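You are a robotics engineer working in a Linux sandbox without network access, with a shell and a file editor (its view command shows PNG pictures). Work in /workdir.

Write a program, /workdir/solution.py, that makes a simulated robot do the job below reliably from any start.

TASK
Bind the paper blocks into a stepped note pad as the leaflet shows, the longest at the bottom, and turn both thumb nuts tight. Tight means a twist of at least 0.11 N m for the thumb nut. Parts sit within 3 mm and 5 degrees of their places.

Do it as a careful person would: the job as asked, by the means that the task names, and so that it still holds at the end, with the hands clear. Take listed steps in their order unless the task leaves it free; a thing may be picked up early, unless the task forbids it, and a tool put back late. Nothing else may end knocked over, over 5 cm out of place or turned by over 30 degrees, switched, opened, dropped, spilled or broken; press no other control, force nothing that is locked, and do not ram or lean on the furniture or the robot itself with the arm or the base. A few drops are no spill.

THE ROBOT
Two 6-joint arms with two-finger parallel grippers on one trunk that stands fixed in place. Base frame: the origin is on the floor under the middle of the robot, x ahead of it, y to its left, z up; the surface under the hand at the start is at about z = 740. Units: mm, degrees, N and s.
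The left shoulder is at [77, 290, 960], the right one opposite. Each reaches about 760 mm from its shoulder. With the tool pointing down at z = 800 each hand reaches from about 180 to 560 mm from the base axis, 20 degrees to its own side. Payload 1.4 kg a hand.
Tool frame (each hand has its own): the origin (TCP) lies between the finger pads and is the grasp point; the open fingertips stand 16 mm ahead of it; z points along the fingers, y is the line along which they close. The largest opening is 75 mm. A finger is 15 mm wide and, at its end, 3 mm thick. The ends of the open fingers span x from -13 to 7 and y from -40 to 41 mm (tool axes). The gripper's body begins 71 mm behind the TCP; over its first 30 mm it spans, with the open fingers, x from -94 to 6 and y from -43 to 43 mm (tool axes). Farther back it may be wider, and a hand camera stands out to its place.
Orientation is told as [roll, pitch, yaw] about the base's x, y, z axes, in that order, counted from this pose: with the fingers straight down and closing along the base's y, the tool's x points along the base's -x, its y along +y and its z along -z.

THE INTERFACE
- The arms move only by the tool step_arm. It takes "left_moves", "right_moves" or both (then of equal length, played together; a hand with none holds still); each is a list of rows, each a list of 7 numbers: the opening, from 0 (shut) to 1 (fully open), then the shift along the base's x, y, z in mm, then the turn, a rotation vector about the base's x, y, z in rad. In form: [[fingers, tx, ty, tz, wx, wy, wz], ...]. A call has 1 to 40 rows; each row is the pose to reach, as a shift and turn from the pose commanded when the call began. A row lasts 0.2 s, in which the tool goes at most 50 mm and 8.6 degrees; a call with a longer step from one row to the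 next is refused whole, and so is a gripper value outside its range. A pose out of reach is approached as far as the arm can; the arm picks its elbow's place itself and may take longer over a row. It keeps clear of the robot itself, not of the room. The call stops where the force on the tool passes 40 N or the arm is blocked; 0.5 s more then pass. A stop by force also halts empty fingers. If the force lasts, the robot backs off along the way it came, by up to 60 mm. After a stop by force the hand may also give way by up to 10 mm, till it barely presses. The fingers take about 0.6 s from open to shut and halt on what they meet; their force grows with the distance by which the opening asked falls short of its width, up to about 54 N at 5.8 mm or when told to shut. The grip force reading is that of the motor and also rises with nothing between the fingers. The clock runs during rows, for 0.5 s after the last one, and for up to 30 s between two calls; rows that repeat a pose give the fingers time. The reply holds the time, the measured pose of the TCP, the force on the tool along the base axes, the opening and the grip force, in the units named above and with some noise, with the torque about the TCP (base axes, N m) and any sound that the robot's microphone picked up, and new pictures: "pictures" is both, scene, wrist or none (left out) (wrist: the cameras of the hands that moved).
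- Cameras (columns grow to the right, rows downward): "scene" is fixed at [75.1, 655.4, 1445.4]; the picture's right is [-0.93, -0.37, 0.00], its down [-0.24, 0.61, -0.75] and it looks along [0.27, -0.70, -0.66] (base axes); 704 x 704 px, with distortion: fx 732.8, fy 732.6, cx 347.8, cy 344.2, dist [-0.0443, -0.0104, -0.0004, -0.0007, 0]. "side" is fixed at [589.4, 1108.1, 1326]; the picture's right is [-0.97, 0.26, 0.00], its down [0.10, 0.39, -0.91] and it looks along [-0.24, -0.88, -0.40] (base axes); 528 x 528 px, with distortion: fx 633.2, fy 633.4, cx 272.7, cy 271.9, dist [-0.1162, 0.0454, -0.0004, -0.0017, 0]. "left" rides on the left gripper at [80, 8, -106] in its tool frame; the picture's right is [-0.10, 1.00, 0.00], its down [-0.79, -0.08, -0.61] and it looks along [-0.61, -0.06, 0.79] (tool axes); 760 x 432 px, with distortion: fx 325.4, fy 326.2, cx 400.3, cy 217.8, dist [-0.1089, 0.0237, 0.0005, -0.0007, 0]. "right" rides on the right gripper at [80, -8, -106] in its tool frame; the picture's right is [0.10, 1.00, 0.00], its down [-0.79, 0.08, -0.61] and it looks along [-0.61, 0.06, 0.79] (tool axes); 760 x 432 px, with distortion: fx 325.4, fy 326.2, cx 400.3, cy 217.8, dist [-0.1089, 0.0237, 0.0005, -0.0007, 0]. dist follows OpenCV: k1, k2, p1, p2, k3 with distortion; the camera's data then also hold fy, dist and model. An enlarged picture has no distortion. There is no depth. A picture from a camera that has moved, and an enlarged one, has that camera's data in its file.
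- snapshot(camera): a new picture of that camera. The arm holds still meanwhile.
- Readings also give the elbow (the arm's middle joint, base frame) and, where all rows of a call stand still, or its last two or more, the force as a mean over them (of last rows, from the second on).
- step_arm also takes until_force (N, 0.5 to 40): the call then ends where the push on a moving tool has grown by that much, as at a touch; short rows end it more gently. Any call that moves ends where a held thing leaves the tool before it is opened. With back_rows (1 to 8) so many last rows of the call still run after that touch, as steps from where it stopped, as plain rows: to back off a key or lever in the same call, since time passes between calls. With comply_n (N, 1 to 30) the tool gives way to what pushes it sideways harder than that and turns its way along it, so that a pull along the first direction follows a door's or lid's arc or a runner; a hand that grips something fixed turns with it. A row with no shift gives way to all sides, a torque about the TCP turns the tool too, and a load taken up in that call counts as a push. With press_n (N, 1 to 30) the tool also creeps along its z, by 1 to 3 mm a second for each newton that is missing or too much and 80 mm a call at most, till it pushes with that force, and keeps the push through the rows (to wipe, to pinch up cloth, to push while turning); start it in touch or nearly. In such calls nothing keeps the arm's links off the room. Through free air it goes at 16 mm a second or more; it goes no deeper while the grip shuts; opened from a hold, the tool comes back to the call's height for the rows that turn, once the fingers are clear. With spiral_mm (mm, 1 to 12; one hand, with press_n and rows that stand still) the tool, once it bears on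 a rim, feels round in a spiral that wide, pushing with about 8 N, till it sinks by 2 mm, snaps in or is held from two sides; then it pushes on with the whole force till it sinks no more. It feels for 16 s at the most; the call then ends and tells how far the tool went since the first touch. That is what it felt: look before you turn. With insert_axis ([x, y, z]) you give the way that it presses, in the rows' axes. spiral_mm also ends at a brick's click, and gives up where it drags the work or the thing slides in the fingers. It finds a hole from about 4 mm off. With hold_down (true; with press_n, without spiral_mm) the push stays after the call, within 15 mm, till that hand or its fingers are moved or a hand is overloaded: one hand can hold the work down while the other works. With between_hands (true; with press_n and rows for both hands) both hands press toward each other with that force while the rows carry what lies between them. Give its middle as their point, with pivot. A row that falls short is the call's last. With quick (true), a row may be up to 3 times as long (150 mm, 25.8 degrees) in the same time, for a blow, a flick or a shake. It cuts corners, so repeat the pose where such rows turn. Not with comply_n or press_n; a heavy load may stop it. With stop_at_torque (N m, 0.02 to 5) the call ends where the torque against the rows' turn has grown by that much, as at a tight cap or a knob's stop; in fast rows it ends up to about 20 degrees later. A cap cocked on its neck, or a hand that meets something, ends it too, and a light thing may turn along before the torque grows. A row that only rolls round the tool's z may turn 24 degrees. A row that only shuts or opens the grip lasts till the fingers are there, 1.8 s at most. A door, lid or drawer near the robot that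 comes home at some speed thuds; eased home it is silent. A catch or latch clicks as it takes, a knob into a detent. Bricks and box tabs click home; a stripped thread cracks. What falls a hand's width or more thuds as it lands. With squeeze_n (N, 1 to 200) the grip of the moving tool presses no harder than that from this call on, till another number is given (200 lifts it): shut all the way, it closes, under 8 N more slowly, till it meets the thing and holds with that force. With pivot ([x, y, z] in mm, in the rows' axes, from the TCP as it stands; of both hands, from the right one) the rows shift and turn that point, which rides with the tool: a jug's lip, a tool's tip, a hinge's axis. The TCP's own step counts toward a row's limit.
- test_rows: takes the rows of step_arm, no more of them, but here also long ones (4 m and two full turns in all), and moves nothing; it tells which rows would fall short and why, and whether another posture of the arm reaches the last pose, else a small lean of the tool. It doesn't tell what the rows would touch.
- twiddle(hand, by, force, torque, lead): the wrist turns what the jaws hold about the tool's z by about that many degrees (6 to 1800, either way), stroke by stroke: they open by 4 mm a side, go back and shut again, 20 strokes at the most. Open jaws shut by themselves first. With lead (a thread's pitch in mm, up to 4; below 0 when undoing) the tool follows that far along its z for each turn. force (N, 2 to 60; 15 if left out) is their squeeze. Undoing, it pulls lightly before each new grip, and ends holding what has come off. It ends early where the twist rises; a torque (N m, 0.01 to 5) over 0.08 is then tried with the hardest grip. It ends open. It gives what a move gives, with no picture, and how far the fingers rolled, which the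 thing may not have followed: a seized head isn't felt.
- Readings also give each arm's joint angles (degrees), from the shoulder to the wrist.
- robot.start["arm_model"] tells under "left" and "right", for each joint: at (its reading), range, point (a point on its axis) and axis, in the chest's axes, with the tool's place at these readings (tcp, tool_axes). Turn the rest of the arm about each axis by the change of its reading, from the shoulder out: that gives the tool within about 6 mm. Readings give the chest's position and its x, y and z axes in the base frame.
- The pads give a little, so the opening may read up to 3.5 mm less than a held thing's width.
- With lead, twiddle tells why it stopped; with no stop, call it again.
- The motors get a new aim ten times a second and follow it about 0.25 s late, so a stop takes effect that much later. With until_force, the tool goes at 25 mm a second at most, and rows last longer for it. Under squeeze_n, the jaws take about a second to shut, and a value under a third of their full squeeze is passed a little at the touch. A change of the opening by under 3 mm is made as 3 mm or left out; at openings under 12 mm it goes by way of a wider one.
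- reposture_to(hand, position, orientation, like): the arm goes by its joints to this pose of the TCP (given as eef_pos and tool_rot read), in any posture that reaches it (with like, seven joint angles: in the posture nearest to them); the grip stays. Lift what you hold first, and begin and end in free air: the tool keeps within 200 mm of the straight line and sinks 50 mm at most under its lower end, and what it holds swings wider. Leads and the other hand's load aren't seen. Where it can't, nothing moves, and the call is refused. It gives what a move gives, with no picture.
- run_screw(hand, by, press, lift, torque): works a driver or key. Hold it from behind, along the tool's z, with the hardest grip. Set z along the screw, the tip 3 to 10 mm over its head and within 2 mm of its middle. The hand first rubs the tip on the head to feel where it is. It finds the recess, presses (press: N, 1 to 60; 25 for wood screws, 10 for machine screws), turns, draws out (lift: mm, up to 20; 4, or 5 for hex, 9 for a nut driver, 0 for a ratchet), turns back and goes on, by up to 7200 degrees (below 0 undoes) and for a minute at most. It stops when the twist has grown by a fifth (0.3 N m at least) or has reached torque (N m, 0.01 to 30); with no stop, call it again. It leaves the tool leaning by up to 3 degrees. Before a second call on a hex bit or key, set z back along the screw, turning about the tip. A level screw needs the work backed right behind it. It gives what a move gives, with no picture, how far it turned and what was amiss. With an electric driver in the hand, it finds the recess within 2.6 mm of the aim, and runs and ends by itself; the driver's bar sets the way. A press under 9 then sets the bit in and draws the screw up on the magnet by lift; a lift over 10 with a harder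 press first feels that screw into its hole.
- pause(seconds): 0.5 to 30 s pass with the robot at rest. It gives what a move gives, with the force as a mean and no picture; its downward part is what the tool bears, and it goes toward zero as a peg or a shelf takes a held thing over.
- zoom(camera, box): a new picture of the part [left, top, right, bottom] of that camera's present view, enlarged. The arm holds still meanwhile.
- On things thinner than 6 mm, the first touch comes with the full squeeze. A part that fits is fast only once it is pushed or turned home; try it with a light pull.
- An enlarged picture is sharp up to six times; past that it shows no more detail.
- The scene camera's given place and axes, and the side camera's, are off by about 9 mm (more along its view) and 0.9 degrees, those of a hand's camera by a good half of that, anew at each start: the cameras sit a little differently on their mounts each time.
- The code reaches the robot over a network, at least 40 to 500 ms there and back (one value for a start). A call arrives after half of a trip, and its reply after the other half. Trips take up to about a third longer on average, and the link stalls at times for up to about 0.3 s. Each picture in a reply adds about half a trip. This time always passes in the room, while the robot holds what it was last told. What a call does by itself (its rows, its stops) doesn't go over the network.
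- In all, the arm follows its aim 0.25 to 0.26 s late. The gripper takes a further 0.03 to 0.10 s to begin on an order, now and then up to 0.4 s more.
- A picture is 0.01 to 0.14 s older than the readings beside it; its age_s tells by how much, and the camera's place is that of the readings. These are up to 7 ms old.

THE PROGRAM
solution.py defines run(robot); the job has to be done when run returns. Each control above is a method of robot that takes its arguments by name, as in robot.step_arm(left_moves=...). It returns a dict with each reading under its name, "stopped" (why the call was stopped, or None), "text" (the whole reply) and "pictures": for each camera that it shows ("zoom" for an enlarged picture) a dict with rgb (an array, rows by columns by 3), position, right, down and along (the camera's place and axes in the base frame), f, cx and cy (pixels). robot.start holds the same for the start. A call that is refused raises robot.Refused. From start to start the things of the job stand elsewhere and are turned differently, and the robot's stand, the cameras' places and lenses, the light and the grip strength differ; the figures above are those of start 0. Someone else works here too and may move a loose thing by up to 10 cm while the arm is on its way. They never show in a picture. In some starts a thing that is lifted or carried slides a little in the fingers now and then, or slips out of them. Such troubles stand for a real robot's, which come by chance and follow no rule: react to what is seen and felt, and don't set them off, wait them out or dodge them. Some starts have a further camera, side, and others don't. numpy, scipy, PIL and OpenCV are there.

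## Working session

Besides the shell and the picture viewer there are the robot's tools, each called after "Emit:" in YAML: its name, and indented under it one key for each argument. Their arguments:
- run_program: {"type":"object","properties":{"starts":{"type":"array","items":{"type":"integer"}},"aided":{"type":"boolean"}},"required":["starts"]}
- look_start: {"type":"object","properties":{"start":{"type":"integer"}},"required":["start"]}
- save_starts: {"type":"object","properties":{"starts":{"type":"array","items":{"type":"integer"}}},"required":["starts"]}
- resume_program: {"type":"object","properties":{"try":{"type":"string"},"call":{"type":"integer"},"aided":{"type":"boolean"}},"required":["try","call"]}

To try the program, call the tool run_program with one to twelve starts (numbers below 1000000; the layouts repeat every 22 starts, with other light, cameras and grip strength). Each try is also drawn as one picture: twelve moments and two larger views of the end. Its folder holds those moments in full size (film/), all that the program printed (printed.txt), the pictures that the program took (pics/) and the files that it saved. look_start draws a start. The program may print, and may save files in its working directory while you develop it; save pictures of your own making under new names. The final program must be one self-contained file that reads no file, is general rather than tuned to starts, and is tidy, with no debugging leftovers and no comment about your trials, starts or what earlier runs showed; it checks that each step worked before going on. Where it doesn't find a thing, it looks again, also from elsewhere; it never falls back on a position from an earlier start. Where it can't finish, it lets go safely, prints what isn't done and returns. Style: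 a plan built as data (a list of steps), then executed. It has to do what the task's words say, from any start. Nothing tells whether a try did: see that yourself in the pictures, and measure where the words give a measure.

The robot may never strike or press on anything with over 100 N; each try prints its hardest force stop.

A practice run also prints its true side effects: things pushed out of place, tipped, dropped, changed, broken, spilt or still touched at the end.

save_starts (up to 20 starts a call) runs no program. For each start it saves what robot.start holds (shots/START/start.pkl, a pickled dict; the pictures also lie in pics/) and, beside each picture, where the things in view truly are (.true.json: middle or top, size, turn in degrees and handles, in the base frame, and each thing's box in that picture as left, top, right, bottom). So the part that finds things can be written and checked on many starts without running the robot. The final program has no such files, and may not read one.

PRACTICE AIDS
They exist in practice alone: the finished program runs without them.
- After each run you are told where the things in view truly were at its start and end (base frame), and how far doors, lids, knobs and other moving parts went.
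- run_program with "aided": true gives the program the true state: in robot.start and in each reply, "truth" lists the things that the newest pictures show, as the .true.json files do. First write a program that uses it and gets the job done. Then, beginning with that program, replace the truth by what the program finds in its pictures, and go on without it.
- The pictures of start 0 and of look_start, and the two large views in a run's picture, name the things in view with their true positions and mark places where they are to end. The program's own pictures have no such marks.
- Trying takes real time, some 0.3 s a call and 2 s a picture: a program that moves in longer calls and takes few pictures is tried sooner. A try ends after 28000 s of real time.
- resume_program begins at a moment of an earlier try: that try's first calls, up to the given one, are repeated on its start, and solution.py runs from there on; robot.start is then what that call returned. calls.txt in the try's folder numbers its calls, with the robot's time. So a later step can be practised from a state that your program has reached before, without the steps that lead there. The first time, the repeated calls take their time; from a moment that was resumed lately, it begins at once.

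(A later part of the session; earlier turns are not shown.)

```bash
cd /workdir; cat src/d_jig.py src/e_hand.py src/f_parts.py
```

```text
# ---------------------------------------------------------------- the jig
# Job frame: origin on the table under the middle of the back board, x toward the posts, z up.

TABLE_HEIGHT = 740
MAT, MAT_TOP, TABLE_FRONT = (-183, 106, -330, 330), 0.85, -203
RACK, RACK_TOP, RAIL_TOP, RAILS = (-143, 80, 68, 304), 4, 14, (72, 19, -74, -89, -128)
LEAFLET_FOOT, LEAFLET_HALF, LEAFLET_LEAN, WALL = 101.5, 210, rad(27), -488
BOARD = (-72, 72, -30, 30, 0, 8)
POST_X, POST_Y, POST_TOP, POST_RADIUS = 59, 20, 46, 2.4


def jig_boxes():
    boxes = [BOARD]
    for way in (1, -1):
        span = sorted((way * RACK[2], way * RACK[3]))
        boxes += [(*RACK[:2], *span, 0, RACK_TOP)] + [(x - 3, x + 3, *span, RACK_TOP, RAIL_TOP) for x in RAILS]
        boxes += [(-40, 40, *sorted((way * 30.4, way * 41.5)), 0, 7.6), (*sorted((way * 72.4, way * 83.5)), -20, 20, 0, 7.6)]
    return boxes


def jig_lines():
    outline = corners((*MAT, MAT_TOP, MAT_TOP))[:4]
    lines = [box_edges(box, 4 if abs(box[2]) < 60 else 8) for box in JIG_BOXES]
    lines += [segment(outline[k - 1], outline[k], 8) for k in range(4)]
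    lines += [segment((TABLE_FRONT, -400, 0), (TABLE_FRONT, 400, 0), 10)]
    lines += [segment((x, -315, MAT_TOP), (x, 315, MAT_TOP), 6, RIDGE) for x in np.arange(-158.4, 93, 50)]
    lines += [segment((-167, y, MAT_TOP), (93, y, MAT_TOP), 6, RIDGE) for y in np.arange(-285.2, 315, 50)]
    lines = np.vstack(lines)
    return lines[(lines[:, 0] < LEAFLET_FOOT) | (abs(lines[:, 1]) > LEAFLET_HALF + 10)]


JIG_BOXES = jig_boxes()
JIG_LINES = jig_lines()
SURFACES = [(np.eye(4), box) for box in JIG_BOXES + [(*MAT, 0, MAT_TOP)]]
FIXTURES = SURFACES + [(np.eye(4), (POST_X - 3, POST_X + 3, y - 3, y + 3, 0, POST_TOP)) for y in (POST_Y, -POST_Y)]
PAD = [(np.eye(4), (-84, 84, -42, 42, 0, POST_TOP))]


def jig_edges(eye, things=()):
    """The jig's edges that the eye sees past the jig itself and past things, given as (pose, box)."""
    posts = [flanks(np.array([POST_X, y]), POST_RADIUS, 10, 39, eye, 3) for y in (POST_Y, -POST_Y)]
    edges = np.vstack([JIG_LINES] + posts)
    edges = edges[~hidden(edges[:, :3], eye, JIG_BOXES)]
    for pose, box in things:
        grown = np.array(box) + (-1.5, 1.5, -1.5, 1.5, -1, 1)
        edges = edges[~hidden(apply(inv(pose), edges[:, :3]), apply(inv(pose), eye), grown)]
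    return edges


def jig_pattern():
    """Points on the jig, each with whether it is wood (or paper) rather than dark mat."""
    x, y = (g.ravel() for g in np.meshgrid(np.arange(-198, 100, 7.0), np.arange(-343, 346, 7.0)))
    raised = np.any([(x > b[0]) & (x < b[1]) & (y > b[2]) & (y < b[3]) for b in JIG_BOXES], 0)
    wood = raised | (x < MAT[0]) | (abs(y) > MAT[3])
    keep = (x < 60) | (abs(y) < RACK[2])
    return np.c_[x, y, 6.0 * raised][keep], wood[keep] * 1.0


PATTERN, PATTERN_WOOD = jig_pattern()


def pattern_matcher(view, blur, stride=1):
    """A function that tells how well the pattern of wood and mat fits the view, for the jig at each of some poses."""
    colour = cv2.GaussianBlur(view.image, (0, 0), 1) + 8
    vivid = np.ptp(colour, axis=2) / colour.max(2)
    warm = np.maximum((colour[..., 0] - colour[..., 2]) / (colour[..., 0] + colour[..., 2]), vivid - 0.45)
    free = view.free.astype(np.float32)
    warm = cv2.GaussianBlur(warm.clip(-0.2, 0.25) * free, (0, 0), blur) / (cv2.GaussianBlur(free, (0, 0), blur) + 1e-3)
    layers, wood = np.dstack([warm, free]), PATTERN_WOOD[::stride]

    def match(poses):
        points = spread_out(poses, PATTERN[::stride])
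        value, seen = np.moveaxis(view.sample(view.project(points), layers), -1, 0)
        weight = seen / np.maximum(((points - view.pose[:3, 3]) ** 2).sum(2), 1)
        weight /= weight.sum(1, keepdims=True) + 1e-12
        a, b = (x - (weight * x).sum(1, keepdims=True) for x in (value, wood))
        ab, aa, bb = ((weight * x).sum(1) for x in (a * b, a * a, b * b))
        return ab / np.sqrt(aa * bb + 1e-9) * np.minimum(1, 2.5 * seen.mean(1))
    return lambda poses: np.concatenate([match(batch) for batch in batches(poses)])


def guess_jig(views, count=4):
    """The likeliest poses of the jig on the table, from views placed above the table's top."""
    poses = np.array([flat((x, y, 0), yaw) for x in range(340, 641, 20) for y in range(-420, 421, 20)
                      for yaw in range(-60, 61, 10)])
    matchers = [pattern_matcher(view, 5, 7) for view in views]
    scores, guesses = sum(np.maximum(match(poses), 0) ** 2 for match in matchers), []
    steps = np.array([flat((x, y, 0), yaw) for x in range(-15, 16, 5) for y in range(-15, 16, 5) for yaw in range(-8, 9, 2)])
    for _ in range(count):
        best = poses[np.argmax(scores)]
        scores[norm(poses[:, :3, 3] - best[:3, 3], axis=1) < 70] = -1
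        near = sum(np.maximum(match(best @ steps), 0) ** 2 for match in matchers)
        guesses.append((near.max(), best @ steps[np.argmax(near)]))
    LOG("jig", None, None, None, *[(round(g[0], 2), np.round(g[1][:2, 3]).tolist(), round(yaw_of(g[1]))) for g in guesses])
    return [pose for _, pose in sorted(guesses, key=lambda guess: -guess[0])]


def align_roughly(view):
    """The jig's pose that best fits its pattern in a view whose camera may be turned and shifted somewhat."""
    def nudged(pose, x):
        return view.pose @ twist(x) @ inv(view.pose) @ pose

    turns = rad(np.arange(-8, 8.1, 2))
    poses = [nudged(np.eye(4), np.r_[0, 0, 0, a, b, c]) for a in turns for b in turns for c in turns[1:-1]]
    best = poses[np.argmax(pattern_matcher(view, 5, 3)(poses))]
    scale = np.array([4, 4, 4, 0.012, 0.012, 0.012])
    for blur in (4, 2):
        match = pattern_matcher(view, blur)
        fit = minimize(lambda x: 2e-4 * x @ x - match([nudged(best, x * scale)])[0], np.zeros(6), method="Powell",
                       options=dict(xtol=0.05, ftol=1e-3))
        best = nudged(best, fit.x * scale)
    return best


# ---------------------------------------------------------------- an arm with its camera

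FOUND = 0.4          # share of a body's edges that must be seen


class Hand(Arm):
    """An arm that finds itself in the job frame with its own camera."""
    cast = (0, 0)           # the tint of the racks' wood in this camera
    part = hold = width = None          # what it holds, that part's pose in the tool's frame, and how wide it is

    def holds(self):
        return -6.5 < self.opening - self.width < 4.5

    def play(self, path, *arguments, **options):
        stopped = super().play(path, *arguments, **options)
        if stopped:
            LOG("stopped", None, None, None, stopped, self.opening, self.pose[:3, 3])
        if self.part and (not self.holds()):
            raise Trouble(f"the {self.part.name} slipped out of the {self.name} hand")
        return stopped

    def move(self, *goals, **options):
        """Move through the goals, which nothing should stop."""
        stopped = self.go(*goals, **options)
        if stopped:
            raise Trouble(f"the {self.name} arm was stopped on its way: {stopped}")

    def let_go(self, rise=50):
        """Open the fingers and rise."""
        self.part = None
        self.fingers(open_for(self.width))
        self.move(shifted(self.pose, Z * rise))

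    def swing(self, grip, centre, to, **options):
        """Swing the tool, at this pose in a nut's frame, about the nut's axis to a heading."""
        now = to + wrap(yaw_of(self.pose @ inv(grip)) - to)
        headings = np.linspace(now, to, int(abs(to - now) / 7.5) + 2)[1:]
        return self.go(*[flat(centre, heading) @ grip for heading in headings], turn=8.0, **options)

    def view_of(self, shot):
        pose = self.pose
        view = View(shot, pose @ self.mount @ inv(self.read_pose @ self.read_mount) @ camera_pose(shot), self.cast)
        cover_hand(view, pose, self.opening)
        return view

    def snapshot(self):
        self.settle()
        shot = self.robot.snapshot(camera=self.name)["pictures"][self.name]
        LOG("  creep", None, None, None, offset(camera_pose(shot) @ inv(self.read_mount), self.read_pose))
        self.note(camera_pose(shot) @ inv(self.read_mount), self.motors)
        return shot

    def enlarge(self, view, points, margin=12):
        """An enlarged picture of where these points lie in the view."""
        pixels = view.project(points)
        size = np.array(view.rgb.shape[1::-1], float)
        middle = (pixels.min(0) + pixels.max(0)) / 2
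        half = size / 2 * np.clip(((np.ptp(pixels, axis=0) + 2 * margin) / size).max(), 1 / 6, 1)
        middle = np.clip(middle, half, size - half)
        box = [int(round(v)) for v in (*(middle - half), *(middle + half))]
        return self.robot.zoom(camera=self.name, box=box)["pictures"]["zoom"]

    def close_up(self, view, points, margin=12):
        """An enlarged view of these points, from where the hand still stands."""
        close = self.view_of(self.enlarge(view, points, margin))
        close.pose = view.pose @ inv(self.pose @ self.mount) @ close.pose
        return close

    def find_fingers(self):
        """Find how the camera sits on the hand, from the outline of the fingers. Returns whether it did."""
        self.fingers(75, pictures="wrist")
        shot = self.reply["pictures"][self.name]
        LOG("mount", None, None, None, self.read_mount[:3, 3], (inv(self.read_pose) @ camera_pose(shot))[:3, 3])
        self.read_mount = inv(self.read_pose) @ camera_pose(shot)
        view, edges = View(shot, self.read_mount), finger_edges(self.opening)
        grey = cv2.GaussianBlur(np.log(view.image.mean(2) + 10), (0, 0), 1.5)
        along = view.project(edges[:, :3] + 0.1 * edges[:, 3:6]) - view.project(edges[:, :3])
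        across = 2 * np.c_[-along[:, 1], along[:, 0]] / norm(along, axis=1)[:, None]

        def contrast(pose):
            at = view.project(edges[:, :3], pose)
            return np.clip(view.sample((at - across)[None], grey) - view.sample((at + across)[None], grey), -0.3, 0.5).mean()

        shifts = grid(range(-15, 16), range(-15, 16), range(-18, 19, 4))
        view.pose = max((self.read_mount @ frame(origin=shift) for shift in shifts), key=contrast)
        prior = carried(view.pose) @ spread_of((5, 5, 8), 0.5) @ carried(view.pose).T
        pose, _, _ = fit_edges([(view, edges)], np.eye(4), prior, (2, 1.5, 1, 0.7))
        close = self.enlarge(view, apply(pose, edges[edges[:, 2] > -20, :3]))
        close = View(close, view.pose @ inv(camera_pose(shot)) @ camera_pose(close))
        pose, _, share = fit_edges([(view, edges), (close, edges)], pose, prior, (2, 1.5, 1.5), np.eye(4))
        LOG("fingers", None, None, None, self.name, share)
        if share > 0.55:
            self.mount = inv(pose) @ view.pose
        return share > 0.55

    def find_cast(self, view):
        pixels = view.project(PATTERN[(PATTERN[:, 2] > 0) & (abs(PATTERN[:, 1]) > RACK[2])])
        self.cast = np.median(view.sample(pixels[None, view.shows(pixels)], view.tints())[0], 0) + view.cast

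    def locate(self, shots, things=(), rough=False):
        """Learn where the hand truly is from the jig in its pictures. Returns the views and the share of edges found."""
        views = [self.view_of(shot) for shot in shots]
        pose, slope = self.pose, self.sensitivity()
        to_job = carried(frame(origin=pose[:3, 3]))
        prior = to_job @ (4 * slope @ self.doubt @ slope.T + spread_of(1, 0.2)) @ to_job.T
        guess = align_roughly(views[0]) if rough else np.eye(4)
        edges = jig_edges(apply(inv(guess), views[0].pose[:3, 3]), things)
        widths = (4, 3, 2, 1.5, 1, 0.7, 0.7)
        fits = [fit_edges([(views[0], edges)], guess, prior, widths, np.eye(4))]
        if fits[0][2] < 0.55:
            fits += [fit_edges([(views[0], edges)], shifted(guess, 5 * way), 4 * prior, (6, 5) + widths, np.eye(4))
                     for way in (0 * X, X, -X, Y, -Y, Z, -Z)]
        seen, information, share = max(fits, key=lambda fit: fit[2])
        if len(views) > 1:
            seen, information, _ = fit_edges([(view, edges) for view in views], seen, prior, widths[3:], np.eye(4))
        if share > FOUND:
            self.learn(inv(seen) @ pose, inv(to_job.T @ information @ to_job + inv(spread_of(50, 20))) + spread_of(0.05, 0.02))
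            for view in views:
                view.pose = inv(seen) @ view.pose
        return views, share


# ---------------------------------------------------------------- the parts
# A part's frame: origin in the middle of its underside, x toward its holes, z up.

HOLE_RADIUS, HOLE_INSET, WIDTH, LABEL = 3.25, 10.5, 56, (-26.4, 2.2, -22.3, 22.3)
NUT_RADIUS, NUT_HEIGHT, COLLAR_RADIUS, COLLAR_HEIGHT = 8, 15, 5.5, 5
NUTS_PLACE = (POST_X - 9, POST_X + 9, -POST_Y - 9, POST_Y + 9, 30, POST_TOP + NUT_HEIGHT + 3)
BRASS, NUT_CORNER = (0.09, -0.56), flat((-2, 0, 5.5))
PLATES = [          # from the bottom up: name, length, thickness, tint, and whether it has a label
    ("purple paper block", 134, 3, (0.08, 0.68)), ("blue paper block", 126, 3, (-0.41, 0.62)),
    ("teal paper block", 118, 3, (-0.72, 0.30)), ("green paper block", 110, 3, (-0.51, -0.04)),
    ("yellow paper block", 102, 3, (0.02, -0.46)), ("orange paper block", 94, 3, (0.32, -0.27)),
    ("red paper block", 86, 3, (0.58, 0.19)), ("pink paper block", 78, 3, (0.19, 0.38)),
    ("front cover", 70, 2, (0.09, -0.12), True), ("binding bar", 22, 5, (0.14, -0.17))]


def rectangle(box, count):
    """The edges round a box's top, with so many points on each."""
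    top = corners(box)[4:]
    return np.vstack([segment(top[k - 1], top[k], norm(top[k] - top[k - 1]) / count) for k in range(4)])


class Part:
    pose = None             # where it was last seen
    mounted = False         # whether it is on the posts
    tried = ()              # the hands and tilts with which it has been reached for
    ways = (0,)             # the turns that leave its outline alike but not the part


class Plate(Part):
    """A paper block, the cover or the bar: a flat box with two holes."""
    squeeze, lean, smooth = 10, 10, True

    def __init__(self, name, length, thickness, tint, label=False):
        self.name, self.length, self.thickness = name, length, thickness
        self.box = (-length / 2, length / 2, -WIDTH / 2, WIDTH / 2, 0, thickness)
        self.two_way = length < WIDTH           # the bar has its holes along its middle
        self.headings, self.ways = (range(0, 180, 6), (0,)) if self.two_way else (range(0, 360, 6), (0, 180))
        self.holes = X * (0 if self.two_way else length / 2 - HOLE_INSET)
        self.spots = self.holes + grid([0], (POST_Y, -POST_Y), [thickness])
        self.marks = np.vstack([ring(spot, HOLE_RADIUS, 64 if self.two_way else 12) for spot in self.spots])
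        face = grid(np.linspace(-1, 1, 2 if self.two_way else 7) * (length / 2 - 3.5), np.linspace(-24.5, 24.5, 7), [thickness])
        self.patches = [(tint, face)]
        if label:
            self.marks = np.vstack([self.marks, rectangle((*LABEL, 0, thickness), 8)])
            self.patches = [(tint, face[face[:, 0] > 9]), (WHITE, grid((-20, -5), (-15, -5, 5, 15), [thickness]))]
        self.features = np.split(rectangle(self.box, 12), 4) + [self.marks[::5 if self.two_way else 1]]
        self.outline = np.vstack(self.features)
        self.around = rectangle(np.add(self.box, (-4, 4, -4, 4, 0, 0)), 6)[:, :3]

    def edges(self, eye):
        edges = np.vstack([box_edges(self.box, 1.5), self.marks])
        return edges[~hidden(edges[:, :3], eye, self.box)]

    def grips(self, rough):
        """Ways to hold it: cost, frame of the fingertips' lowest corner, width held, and turns that leave it alike."""
        if self.two_way:
            return [(cost + dear, flat((0, 0, 0), yaw) @ flat((x, 0, -depth)), width, (0, 180))
                    for dear, yaw, width, x in ((0, 0, WIDTH, -2.5), (0, 180, WIDTH, -2.5), (30, 90, self.length, -3),
                                                (30, -90, self.length, -3))
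                    for cost, depth in ((0, 2), (2, -0.7), (25, -2))]
        depths = ((0, 4.5), (25, 1.5), (50, -0.6))
        square = [(cost + 0.25 * abs(x + 4) + 0.5 * max(0, x - self.holes[0] + 25), flat((x, 0, -depth)), WIDTH, (0,))
                  for x in np.arange(-28, 21, 4.0) if x > 6 - self.length / 2 for cost, depth in depths]
        backward = [(cost + 60, flat((x, 0, -depth), 180), WIDTH, (0,)) for x in (-10, 4, 18) for cost, depth in depths]
        askew = [(cost + 70, flat((x, 0, -depth), 16 * way) @ frame(rot(X * rad(3 * way))), WIDTH + 4, (0,))
                 for x in (-16, -28) for cost, depth in depths[:2] for way in (1, -1) if rough]
        return square + backward + askew


class Nut(Part):
    """A thumb nut. It is knurled, and so is best measured in pictures that are not enlarged."""
    name, thickness, squeeze, lean, smooth = "thumb nut", NUT_HEIGHT, 25, 0.1, False
    box, holes, spots, headings = (-NUT_RADIUS, NUT_RADIUS, -NUT_RADIUS, NUT_RADIUS, 0, NUT_HEIGHT), np.zeros(3), np.zeros((0, 3)), [0]
    outline = ring(Z * NUT_HEIGHT, NUT_RADIUS - 0.7, 24)
    features = [outline]
    around = ring(Z * 11, NUT_RADIUS + 6, 16)[:, :3]
    patches = [(BRASS, np.vstack([ring(Z * height, radius, 8) for height, radius in ((NUT_HEIGHT, 4.5), (7, 4))])[:, :3])]

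    def grips(self, rough):
        return [(abs(yaw) / 15, flat((0, 0, 0), yaw) @ NUT_CORNER, 2 * NUT_RADIUS, (-yaw,)) for yaw in range(-120, 121, 15)]

    def edges(self, eye):
        def near_side(edges):
            return ((eye - edges[:, :3]) * edges[:, :3] * (1, 1, 0)).sum(1) > 0

        knurl = (COLLAR_HEIGHT, NUT_HEIGHT - 1)
        rims = np.vstack([ring(np.zeros(3), COLLAR_RADIUS, 36)] + [ring(Z * height, NUT_RADIUS - 0.15, 48) for height in knurl])
        edges = np.vstack([rims[near_side(rims)], flanks(np.zeros(3), COLLAR_RADIUS, 0, COLLAR_HEIGHT, eye, 0.7)])
        sight, top = eye - edges[:, :3], ring(Z * NUT_HEIGHT, NUT_RADIUS - 0.7, 48)
        under = edges[:, :2] + sight[:, :2] * np.maximum(COLLAR_HEIGHT - edges[:, 2:3], 0) / np.maximum(sight[:, 2:], 1e-3)
        return np.vstack([edges[norm(under, axis=1) > NUT_RADIUS - 0.3], top[~near_side(top)],
                          flanks(np.zeros(3), NUT_RADIUS - 0.1, *knurl, eye, 1)])


def fit_part(part, views, pose, prior, widths=(3, 2, 1.5, 1), expected=None):
    """Fit a part's pose to views. Returns the pose and the share of its edges that were found."""
    sights = [(view, part.edges(apply(inv(pose), view.pose[:3, 3]))) for view in views]
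    pose, _, share = fit_edges(sights, pose, prior, widths, expected)
    return pose, share


def fit_held(part, views, tool_pose, hold, slack):
    """Fit a part that lies between the fingers and may have slid or tipped there by about slack (mm, degrees)."""
    slides, tips = np.linspace(-slack, slack, 13), rad(np.linspace(-slack, slack, 7))
    poses = [tool_pose @ frame(rot(Y * tip), TIP + (x, 0, z)) @ shifted(hold, -TIP) for x in slides for z in slides for tip in tips]
    edges = part.edges(apply(inv(tool_pose @ hold), views[0].pose[:3, 3]))[::2]
    scores = sum(edge_scores(view, edges, poses, slack / 4 * (1 + 2 * k)) for k, view in enumerate(views))
    starts = [tool_pose @ hold] + [poses[k] for k in np.argsort(-scores)[:4]]
    axes = np.kron(np.eye(2), hold[:3, :3])
    prior = axes.T @ spread_of((slack, 0.6, slack), (1.2, slack, 1.2)) @ axes
    return max((fit_part(part, views, start, prior, (4, 3, 2, 1.5, 1)) for start in starts), key=lambda fit: fit[1])
```

```bash
cd /workdir; cat src/f_search.py src/g_room.py src/h_cell.py
```

```text
# ---------------------------------------------------------------- finding parts

GRAIN, SEARCH_LEVEL, PADDED = 1.5, 14, (675, 288)
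BENCH = np.stack(np.meshgrid(np.arange(TABLE_FRONT - 10, 135, GRAIN), np.arange(-460, 460, GRAIN), [SEARCH_LEVEL]), -1)[:, :, 0]


def layers(part, view):
    """Edges, dark spots and the part's colours, on a level grid over the bench: x along columns, y along rows."""
    pixels = view.project(BENCH)
    plan = View(dict(rgb=view.sample(pixels), f=1, cx=0, cy=0), None, view.cast)
    plan.free = cv2.erode(view.shows(pixels).astype(np.uint8), np.ones((3, 3)))
    grey = cv2.GaussianBlur(np.log(plan.image.mean(2) + 10), (0, 0), 1.2)
    xx, xy, yy = (cv2.Sobel(grey, -1, 2 - k, k, scale=1 / 4) for k in range(3))
    dent = np.maximum(xx + yy - np.hypot(xx - yy, 2 * xy), 0) * plan.free
    spots = cv2.GaussianBlur(cv2.dilate(dent / (dent + 0.03), np.ones((3, 3))), (0, 0), 0.8)
    return np.array([*np.moveaxis(plan.directions(1.2), 2, 0), spots, *(plan.likeness(tint)[..., 0] for tint, _ in part.patches)])


def template(part, heading):
    """What those layers should hold about a part with this heading."""
    turn, kernel = rot(Z * rad(heading)).T, np.zeros((3 + len(part.patches), *PADDED), np.float32)
    dx, dy, _ = (part.outline[:, 3:6] @ turn).T
    terms = [(0, part.outline, 2 * (dy * dy - dx * dx)), (1, part.outline, -4 * dx * dy), (2, part.spots, 1), (3, part.around, -0.5)]
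    for layer, points, weights in terms + [(3 + k, points, 1 / len(part.patches)) for k, (_, points) in enumerate(part.patches)]:
        columns, rows, _ = np.round(-points[:, :3] @ turn / GRAIN).astype(int).T
        np.add.at(kernel[layer], (rows, columns), weights / max(len(points), 1))
    return kernel


def candidates(part, view, count):
    """The likeliest poses of a part that lies about level anywhere in the view, each with its score."""
    spectra = fft.rfft2(layers(part, view).astype(np.float32), PADDED)
    best, which, found = np.full(BENCH.shape[:2], -np.inf), 0, []
    for heading in part.headings:
        score = fft.irfft2((spectra * fft.rfft2(template(part, heading))).sum(0), PADDED)[:best.shape[0], :best.shape[1]]
        best, which = np.maximum(best, score), np.where(score > best, heading, which)
    best[(BENCH[..., 0] > LEAFLET_FOOT - 8) & (abs(BENCH[..., 1]) < LEAFLET_HALF)] = -np.inf
    for _ in range(count):
        cell = np.unravel_index(np.argmax(best), best.shape)
        found.append((best[cell], flat(BENCH[cell] - Z * part.thickness, which[cell])))
        best[norm(BENCH - BENCH[cell], axis=2) < 12] = -np.inf
    return found


def colour_seen(part, view, poses):
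    """For each pose: the share of the part's top that has its colour, the share in view, and the colour around it."""
    def shares(tint, points):
        return view.sample(view.project(spread_out(poses, points)), view.likeness(tint)).mean(1)
    like, free = np.mean([shares(*patch) for patch in part.patches], 0).T
    return like, free, shares(part.patches[0][0], part.around)[:, 0]


def fitness(part, view, poses, blur):
    """How well the part's colour and outline fit the view, at each of the poses."""
    like, free, around = colour_seen(part, view, poses)
    leaning = np.arccos(np.minimum(poses[:, 2, 2], 1))
    return like - 0.3 * free - 0.5 * around + (blur + 1) * edge_scores(view, part.outline, poses, blur) - 0.5 * leaning


def hunt(part, view, pose, shift, depth, lean):
    """Narrow in on a part from a rough pose, by drawing poses about the best ones so far."""
    sight = (view.pose - pose)[:3, 3] / (view.pose - pose)[2, 3]
    spread = spread_of((shift, shift, 0.1), (lean, lean, shift * (len(part.headings) > 1)))
    spread[:3, :3] += depth ** 2 * np.outer(sight, sight)
    middle, chance = np.zeros(6), np.random.default_rng(0)
    for blur in (3, 3, 2, 2, 1.5, 1.5, 1, 1):
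        steps = chance.multivariate_normal(middle, spread, 250)
        best = steps[np.argsort(-fitness(part, view, scattered(pose, steps), blur))[:20]]
        spread = 0.25 * spread + (best - middle).T @ (best - middle) / len(best)
        middle = best[:10].mean(0)
    return scattered(pose, middle[None])[0]


def in_sight(part, view, pose):
    """The share of the part's outline that the view shows; nothing if the part is seen at a flat angle."""
    sight = (view.pose - pose)[:3, 3]
    facing = sight @ pose[:3, 2] > 0.4 * norm(sight) and abs(sight @ view.pose[:3, 0]) < 0.62 * norm(sight)
    return facing * view.shows(view.project(apply(pose, part.outline[:, :3]))).mean()


def underside(part, inset):
    """Points over a part's underside."""
    if isinstance(part, Nut):
        return ring(np.zeros(3), NUT_RADIUS - 3 * inset, 12)[:, :3]
    return grid(*(np.linspace(low + inset, high - inset, int((high - low) / 3)) for low, high in (part.box[:2], part.box[2:4])), [0])


def floor_under(points, things, slack=np.inf):
    """The height of the highest thing at each point that is no more than slack above it."""
    heights = np.zeros(len(points))
    for pose, box in things:
        local = (points - pose[:3, 3]) @ pose[:3, :3]
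        top = points[:, 2] + (box[5] - local[:, 2]) / pose[2, 2]
        inside = ((local[:, :2] > box[0:4:2]) & (local[:, :2] < box[1:4:2])).all(1) & (top < points[:, 2] + slack)
        heights = np.maximum(heights, top * inside)
    return heights


def rested(part, pose, eye, things):
    """The pose, slid along the line of sight to the nearest place where the part rests on the jig or the things."""
    shifts = np.outer(np.arange(-15, 15, 0.2), (eye - pose[:3, 3]) / (eye[2] - pose[2, 3]))
    points = (apply(pose, underside(part, 1.5)) + shifts[:, None]).reshape(-1, 3)
    gaps = points[:, 2] - np.maximum(floor_under(points, SURFACES), floor_under(points, things, 6))
    return shifted(pose, shifts[np.argmin(abs(gaps.reshape(len(shifts), -1).min(1)) + 0.2 * abs(shifts[:, 2]))])


def measure(part, views, pose, things):
    """Fit a part that rests on the jig or the things. Returns its pose and the share of its edges that were found."""
    pose, _ = fit_part(part, views, pose, spread_of(3, (part.lean / 3, part.lean / 3, 3)), (4, 3, 2, 1.5, 1))
    level = lean_of(pose) < 3
    if level:
        pose = flat(pose[:3, 3], yaw_of(pose))
    lean = 0.2 if level else 1.5
    return fit_part(part, views, rested(part, pose, views[0].pose[:3, 3], things), spread_of((2, 2, 0.1), (lean, lean, 2)))


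def colour_share(part, view, pose):
    like, free, _ = np.ravel(colour_seen(part, view, pose[None]))
    return like / max(free, 0.2)


def faintest(part, view, pose):
    """How clearly the view shows the faintest of the part's features."""
    scores = []
    for edges in part.features:
        shown = view.shows(view.project(apply(pose, edges[:, :3])))
        if shown.mean() > 0.45:
            scores.append(edge_scores(view, edges[shown], pose[None], 1.5)[0])
    LOG("   sides", None, None, None, np.round(np.array(scores) * 100).astype(int))
    return min(scores, default=0)


# ---------------------------------------------------------------- room for the hand

TIP = np.array([5.2, 0, 16])            # the fingertips' lowest corner when the tool leans forward
HAND_CORNERS = corners((-94, 6, -56, 56, -101, -60))
TIP_POINTS = np.array([np.array(a) + (np.array(b) - a) * part for part in (0, 0.1, 0.2, 0.35, 0.55, 0.75, 1) for a, b in (
    ((5.2, 0, 16), (5, 0, -12)), ((5.2, 3, 16), (5, 8.5, -12)), ((0, 0, 16), (-10, 0, -12)), ((0, 3, 16), (-10, 7, -12)),
    ((-5.7, 0, 16), (-28, 0, -10)), ((-5.7, 3, 16), (-28, 4, -10)))])
TILTS = range(0, 49, 3)


def gripping(corner, tilt):
    """The tool's pose that puts the fingertips' lowest corner at the origin of this frame."""
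    return corner @ tool((0, 0, 0), 0, tilt) @ frame(origin=-TIP)


def closed_on(part, grip):
    """The tool's pose in a part's frame once the fingers, closing from this pose, have squared and centred the part."""
    tip = apply(grip, TIP)
    grip = flat(tip, -wrap(yaw_of(grip), 90) * isinstance(part, Plate)) @ shifted(grip, -tip)
    across = rot(Z * rad(yaw_of(grip))) @ Y
    return shifted(grip, -across * (across @ tip))


def open_for(width):
    return min(width + 12, 75)


def pokes(points, things, side, above):
    """Whether a point comes within these margins of a thing, given as (pose, box)."""
    for pose, box in things:
        local = (points - pose[:3, 3]) @ pose[:3, :3]
        if ((local > np.subtract(box[0::2], side)) & (local < np.add(box[1::2], (side, side, above)))).all(1).any():
            return True
    return False


def has_room(hand, pose, openings, things, margin=1.5):
    """Whether the fingers, at these openings, the gripper and its camera are clear of the things and the room."""
    tips = apply(pose, np.vstack([finger(TIP_POINTS, opening, way) for opening in openings for way in (1, -1)]))
    body, camera = apply(pose, HAND_CORNERS), apply(pose, hand.mount[None, :3, 3])
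    everything = np.vstack([tips, body, camera + (15, -20, 0)])
    if (everything[:, 0] - LEAFLET_FOOT - everything[:, 2] * np.tan(LEAFLET_LEAN) > -15).any():
        return False
    if tips[:, 2].min() < margin - 1.3 or camera[0, 2] < 28 or everything[:, 1].min() < WALL:
        return False
    return not (pokes(tips, things, margin, margin - 1.3) or pokes(body, things, 5, 5) or pokes(camera, things, 25, 22))


def can_close(hand, pose, width, things, margin=1.5):
    """Whether the hand can come down to this pose and close on this width."""
    openings = np.linspace(width, open_for(width), 3)
    return all(has_room(hand, shifted(pose, Z * lift), openings, things, margin) for lift in (0, 8))


def elbow_bend(hand, poses):
    """The least bend of the elbow at these poses; 0 where one is out of reach or near a joint's limit or the deck."""
    angles, least = hand.rest, 180
    for pose in poses:
        angles, miss = hand.solve(pose, angles, margin=4)
        if miss > 0.5 or not hand.clears_deck(angles):
            return 0
        least = min(least, angles[2])
    return least


def choose_grip(hands, part, pose, targets, things):
    """The best way to take a part from a pose to the targets, or None.

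    Returns the hand, the tool's pose in the part's frame, the width held and the turn to give the targets.
    """
    grips = part.grips(rough=not targets)
    options = sorted((grip[0] + tilt + 3 * max(tilt - 36, 12 - tilt, 0), tilt, k) for k, grip in enumerate(grips) for tilt in TILTS)
    best, lowest = None, np.inf
    for cost, tilt, k in options:
        if cost >= lowest:
            break
        _, corner, width, turns = grips[k]
        grip = gripping(corner, tilt)
        if not can_close(hands[0], pose @ grip, width, things):
            continue
        for hand in hands:
            taking = elbow_bend(hand, [pose @ grip, shifted(pose @ grip, Z * 45)])
            for turn in [flat((0, 0, 0), yaw) for yaw in turns if taking > LEAST_BEND]:
                goals = [target @ turn @ grip for target in targets]
                placing = elbow_bend(hand, goals) * all(has_room(hand, shifted(goal, Z * 5), [width], []) for goal in goals[:1])
                total = cost + max(60 - placing, 0) + max(50 - taking, 0) + 2 * (hand.way * pose[1, 3] < 0)
                total += sum(4 + 8 * (abs(tilt - earlier) < 5) for other, earlier in part.tried if other is hand)
                if placing > LEAST_BEND and total < lowest:
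                    best, lowest = (hand, grip, width, turn), total
    return best


def lies_on(other, part):
    """Whether some of another part lies over this one or touches it."""
    points = apply(inv(part.pose) @ other.pose, underside(other, 0))
    return pokes(points[points[:, 2] > -2], [(np.eye(4), part.box)], 1, 40)


def free_places(part, others, near):
    """Poses in which a part would lie level and clear of the posts and the other parts, the nearest first."""
    spots, base = grid(np.arange(-160, 61, 10), np.arange(-280, 281, 20), (0, 30, -30, 60, -60, 90, -90)), underside(part, 0)
    clear = grid(*(np.linspace(low - 16, high + 16, 16) for low, high in (part.box[:2], part.box[2:4])), [0])
    for x, y, yaw in spots[np.argsort(norm(spots[:, :2] - near, axis=1) + 0.5 * abs(spots[:, 2]))]:
        place = flat((x, y, 0), yaw)
        heights = floor_under(apply(place, base), FIXTURES)
        bearing = base[heights > heights.max() - 0.2]
        if (bearing @ ring(np.zeros(3), 1, 12)[:, :3].T).max(0).min() > 6 and not floor_under(apply(place, clear), others + PAD).any():
            yield shifted(place, Z * heights.max())


# ---------------------------------------------------------------- moving about and looking

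TINTED = 0.17               # the least share of a part's top that shows its colour, even in the hand's shadow
SURVEY_HEIGHT = 270
SURVEY = [(-130, -150), (30, -150), (30, 150), (-130, 150)]
MORE_SPOTS = [(-50, -210), (-50, -330), (-50, 0), (-50, 230), (-150, -280), (-150, 0), (-150, 280), (50, -290), (50, 0), (50, 290)]


def viewpoint(hand, spot, height, heading, tilt):
    """Tool pose whose camera, at this height, sees the spot clear of the fingers."""
    sight, pose = rot(Z * rad(heading)) @ (np.tan(rad(tilt + 19)), 0, -1), tool((0, 0, 0), heading, tilt)
    return shifted(pose, spot - sight * (height - spot[2]) - apply(pose, hand.mount[:3, 3]))


class Cell:
    """The two hands, the jig and the parts on it."""

    def __init__(self, robot):
        self.robot, self.busy = robot, None
        self.hands = [Hand(robot, name) for name in ("left", "right")]
        self.plates, self.nuts = [Plate(*row) for row in PLATES], [Nut(), Nut()]
        self.parts = self.plates + self.nuts

    def things(self, *but):
        return [(part.pose, part.box) for part in self.parts if part not in but and part.pose is not None]

    def park(self, hand, ahead=380, height=1200, tilt=50):
        """Hold a hand up on its own side, where the other arm passes under it."""
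        self.busy = hand
        self.travel(hand, hand.to_job @ tool((ahead, 20 + 320 * hand.way, height), 0, tilt))
        self.busy = None

    def travel(self, hand, goal, **options):
        """Go to a pose over the top of everything, with the other hand out of the way."""
        if self.busy not in (None, hand):
            self.park(self.busy)
        self.busy = hand
        hand.move(*hand.route(goal), **options)

    def viewpoints(self, spot, height, hands, turn=0):
        """The hands and poses from which a spot can be seen, the best first."""
        options = []
        for hand in hands:
            toward = hand.heading_to(spot)
            for heading in (0, toward / 2, toward):
                for tilt in (0, 12, 24, 36):
                    pose = viewpoint(hand, spot, height, heading + turn, tilt)
                    if pose[2, 3] > 70 and has_room(hand, pose, [75], []) and elbow_bend(hand, [pose]) > 45:
                        options.append((tilt + 0.4 * abs(heading) + 0.3 * abs(toward) + 3 * (hand is not self.busy), hand, pose))
        return [option[1:] for option in sorted(options, key=lambda option: option[0])]

    def look(self, hand, rough=False):
        """A picture from where the hand is, placed in the job frame; None if the jig is not made out in it."""
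        shot = hand.snapshot()
        for rough in (False, True)[rough:]:
            (view,), share = hand.locate([shot], self.things(), rough)
            if share > FOUND:
                return view
            LOG("look failed", None, [view], None, hand.name, rough, share)
        return None

    def calibrate(self, hand):
        """Let a hand find its fingers, against the light leaflet, and then the jig. Returns whether it did."""
        spots = sorted(SURVEY, key=lambda spot: spot[0] - hand.way * spot[1])
        for _, pose in [found for spot in spots for found in self.viewpoints(np.r_[spot, 0], SURVEY_HEIGHT, [hand])[:1]][:3]:
            self.travel(hand, tool(pose[:3, 3], yaw_of(pose), 36), grip=75)
            if hand.find_fingers():
                hand.move(pose)
                view = self.look(hand, rough=True)
                if view:
                    hand.find_cast(view)
                    return True
        return False

    def find_jig(self):
        """Find the jig and keep the hands that can work on it."""
        hands, shots = {hand.name: hand for hand in self.hands}, self.robot.start["pictures"]
        for _ in range(2):
            for hand in hands.values():
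                hand.to_job = flat((0, 0, -TABLE_HEIGHT))
            views = [hands[name].view_of(shot) if name in hands else View(shot, shifted(camera_pose(shot), -Z * TABLE_HEIGHT))
                     for name, shot in shots.items()]
            for jig in guess_jig(views):
                for hand in hands.values():
                    self.park(hand)
                    hand.to_job = inv(shifted(jig, Z * TABLE_HEIGHT))
                able = [hand for hand in hands.values() if self.calibrate(hand)]
                if able:
                    self.hands = able
                    return
            for hand in hands.values():
                self.park(hand, 300, 1000, 15)
            shots = {name: self.robot.snapshot(camera=name)["pictures"][name] for name in shots}
        raise Trouble("the binding jig is not to be seen")

    def identify(self, part, hand, view, pose, known=False):
        """Look closely for a part about this pose and note where it is. Returns whether it is there."""
        pose = hunt(part, view, pose, 2, *((2, part.lean / 4) if known else (8, part.lean)))
        tinted = TINTED if known else 2 * TINTED
        if in_sight(part, view, pose) < 0.4 or colour_share(part, view, pose) < tinted:
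            return False
        views = [view] + ([hand.close_up(view, apply(pose, corners(part.box)))] if part.smooth else [])
        others = [other for other in self.parts if other is not part and other.name == part.name and other.pose is not None]
        fits = [measure(part, views, pose @ flat((0, 0, 0), yaw), self.things(part, *others)) for yaw in part.ways[:2 - known]]
        pose, share = max(fits, key=lambda fit: fit[1] + faintest(part, views[-1], fit[0]))
        colour, marks = colour_share(part, view, pose), faintest(part, views[-1], pose)
        twin = any(norm((other.pose - pose)[:2, 3]) < 10 for other in others)
        twin |= isinstance(part, Nut) and hidden(apply(pose, [Z * NUT_HEIGHT]), view.pose[:3, 3], NUTS_PLACE)[0]
        found = share > 0.52 and marks > 0.05 and share + marks > (0.75 if known else 0.85) and colour > tinted and not twin
        LOG("identify", part, views, pose, found, "share", share, "col", colour, "marks", marks, pose[:3, 3], yaw_of(pose), lean_of(pose))
        if found:
            part.pose = pose
        return found

    def search(self, wanted, last_seen=None):
        """Look the bench over, from more and more sides, till the wanted parts are seen."""
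        spots = [(spot, SURVEY_HEIGHT, 0) for spot in SURVEY] + [(spot, 230, 0) for spot in MORE_SPOTS]
        spots += [(spot, 230, turn) for turn in (35, -35) for spot in SURVEY + MORE_SPOTS]
        if last_seen is not None:
            spots = [(last_seen[:2], SURVEY_HEIGHT, 0)] + sorted(spots, key=lambda s: norm(s[0] - last_seen[:2]) + 9 * abs(s[2]) - 3 * s[1])
        for part in wanted:
            part.pose = None
        for spot, height, turn in spots:
            for hand, pose in self.viewpoints(np.r_[spot, 0], height, self.hands, turn)[:1]:
                self.travel(hand, pose, grip=75)
                view = self.look(hand)
                for part in [part for part in wanted if view and part.pose is None]:
                    for score, guess in candidates(part, view, 4):
                        if score > 1.5 and in_sight(part, view, guess) > 0.7 and self.identify(part, hand, view, guess):
                            break
            if all(part.pose is not None for part in wanted):
                return
        raise Trouble("not to be seen: " + ", ".join(part.name for part in wanted if part.pose is None))

    def find_parts(self):
        self.search([part for part in self.parts if part.pose is None])
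```

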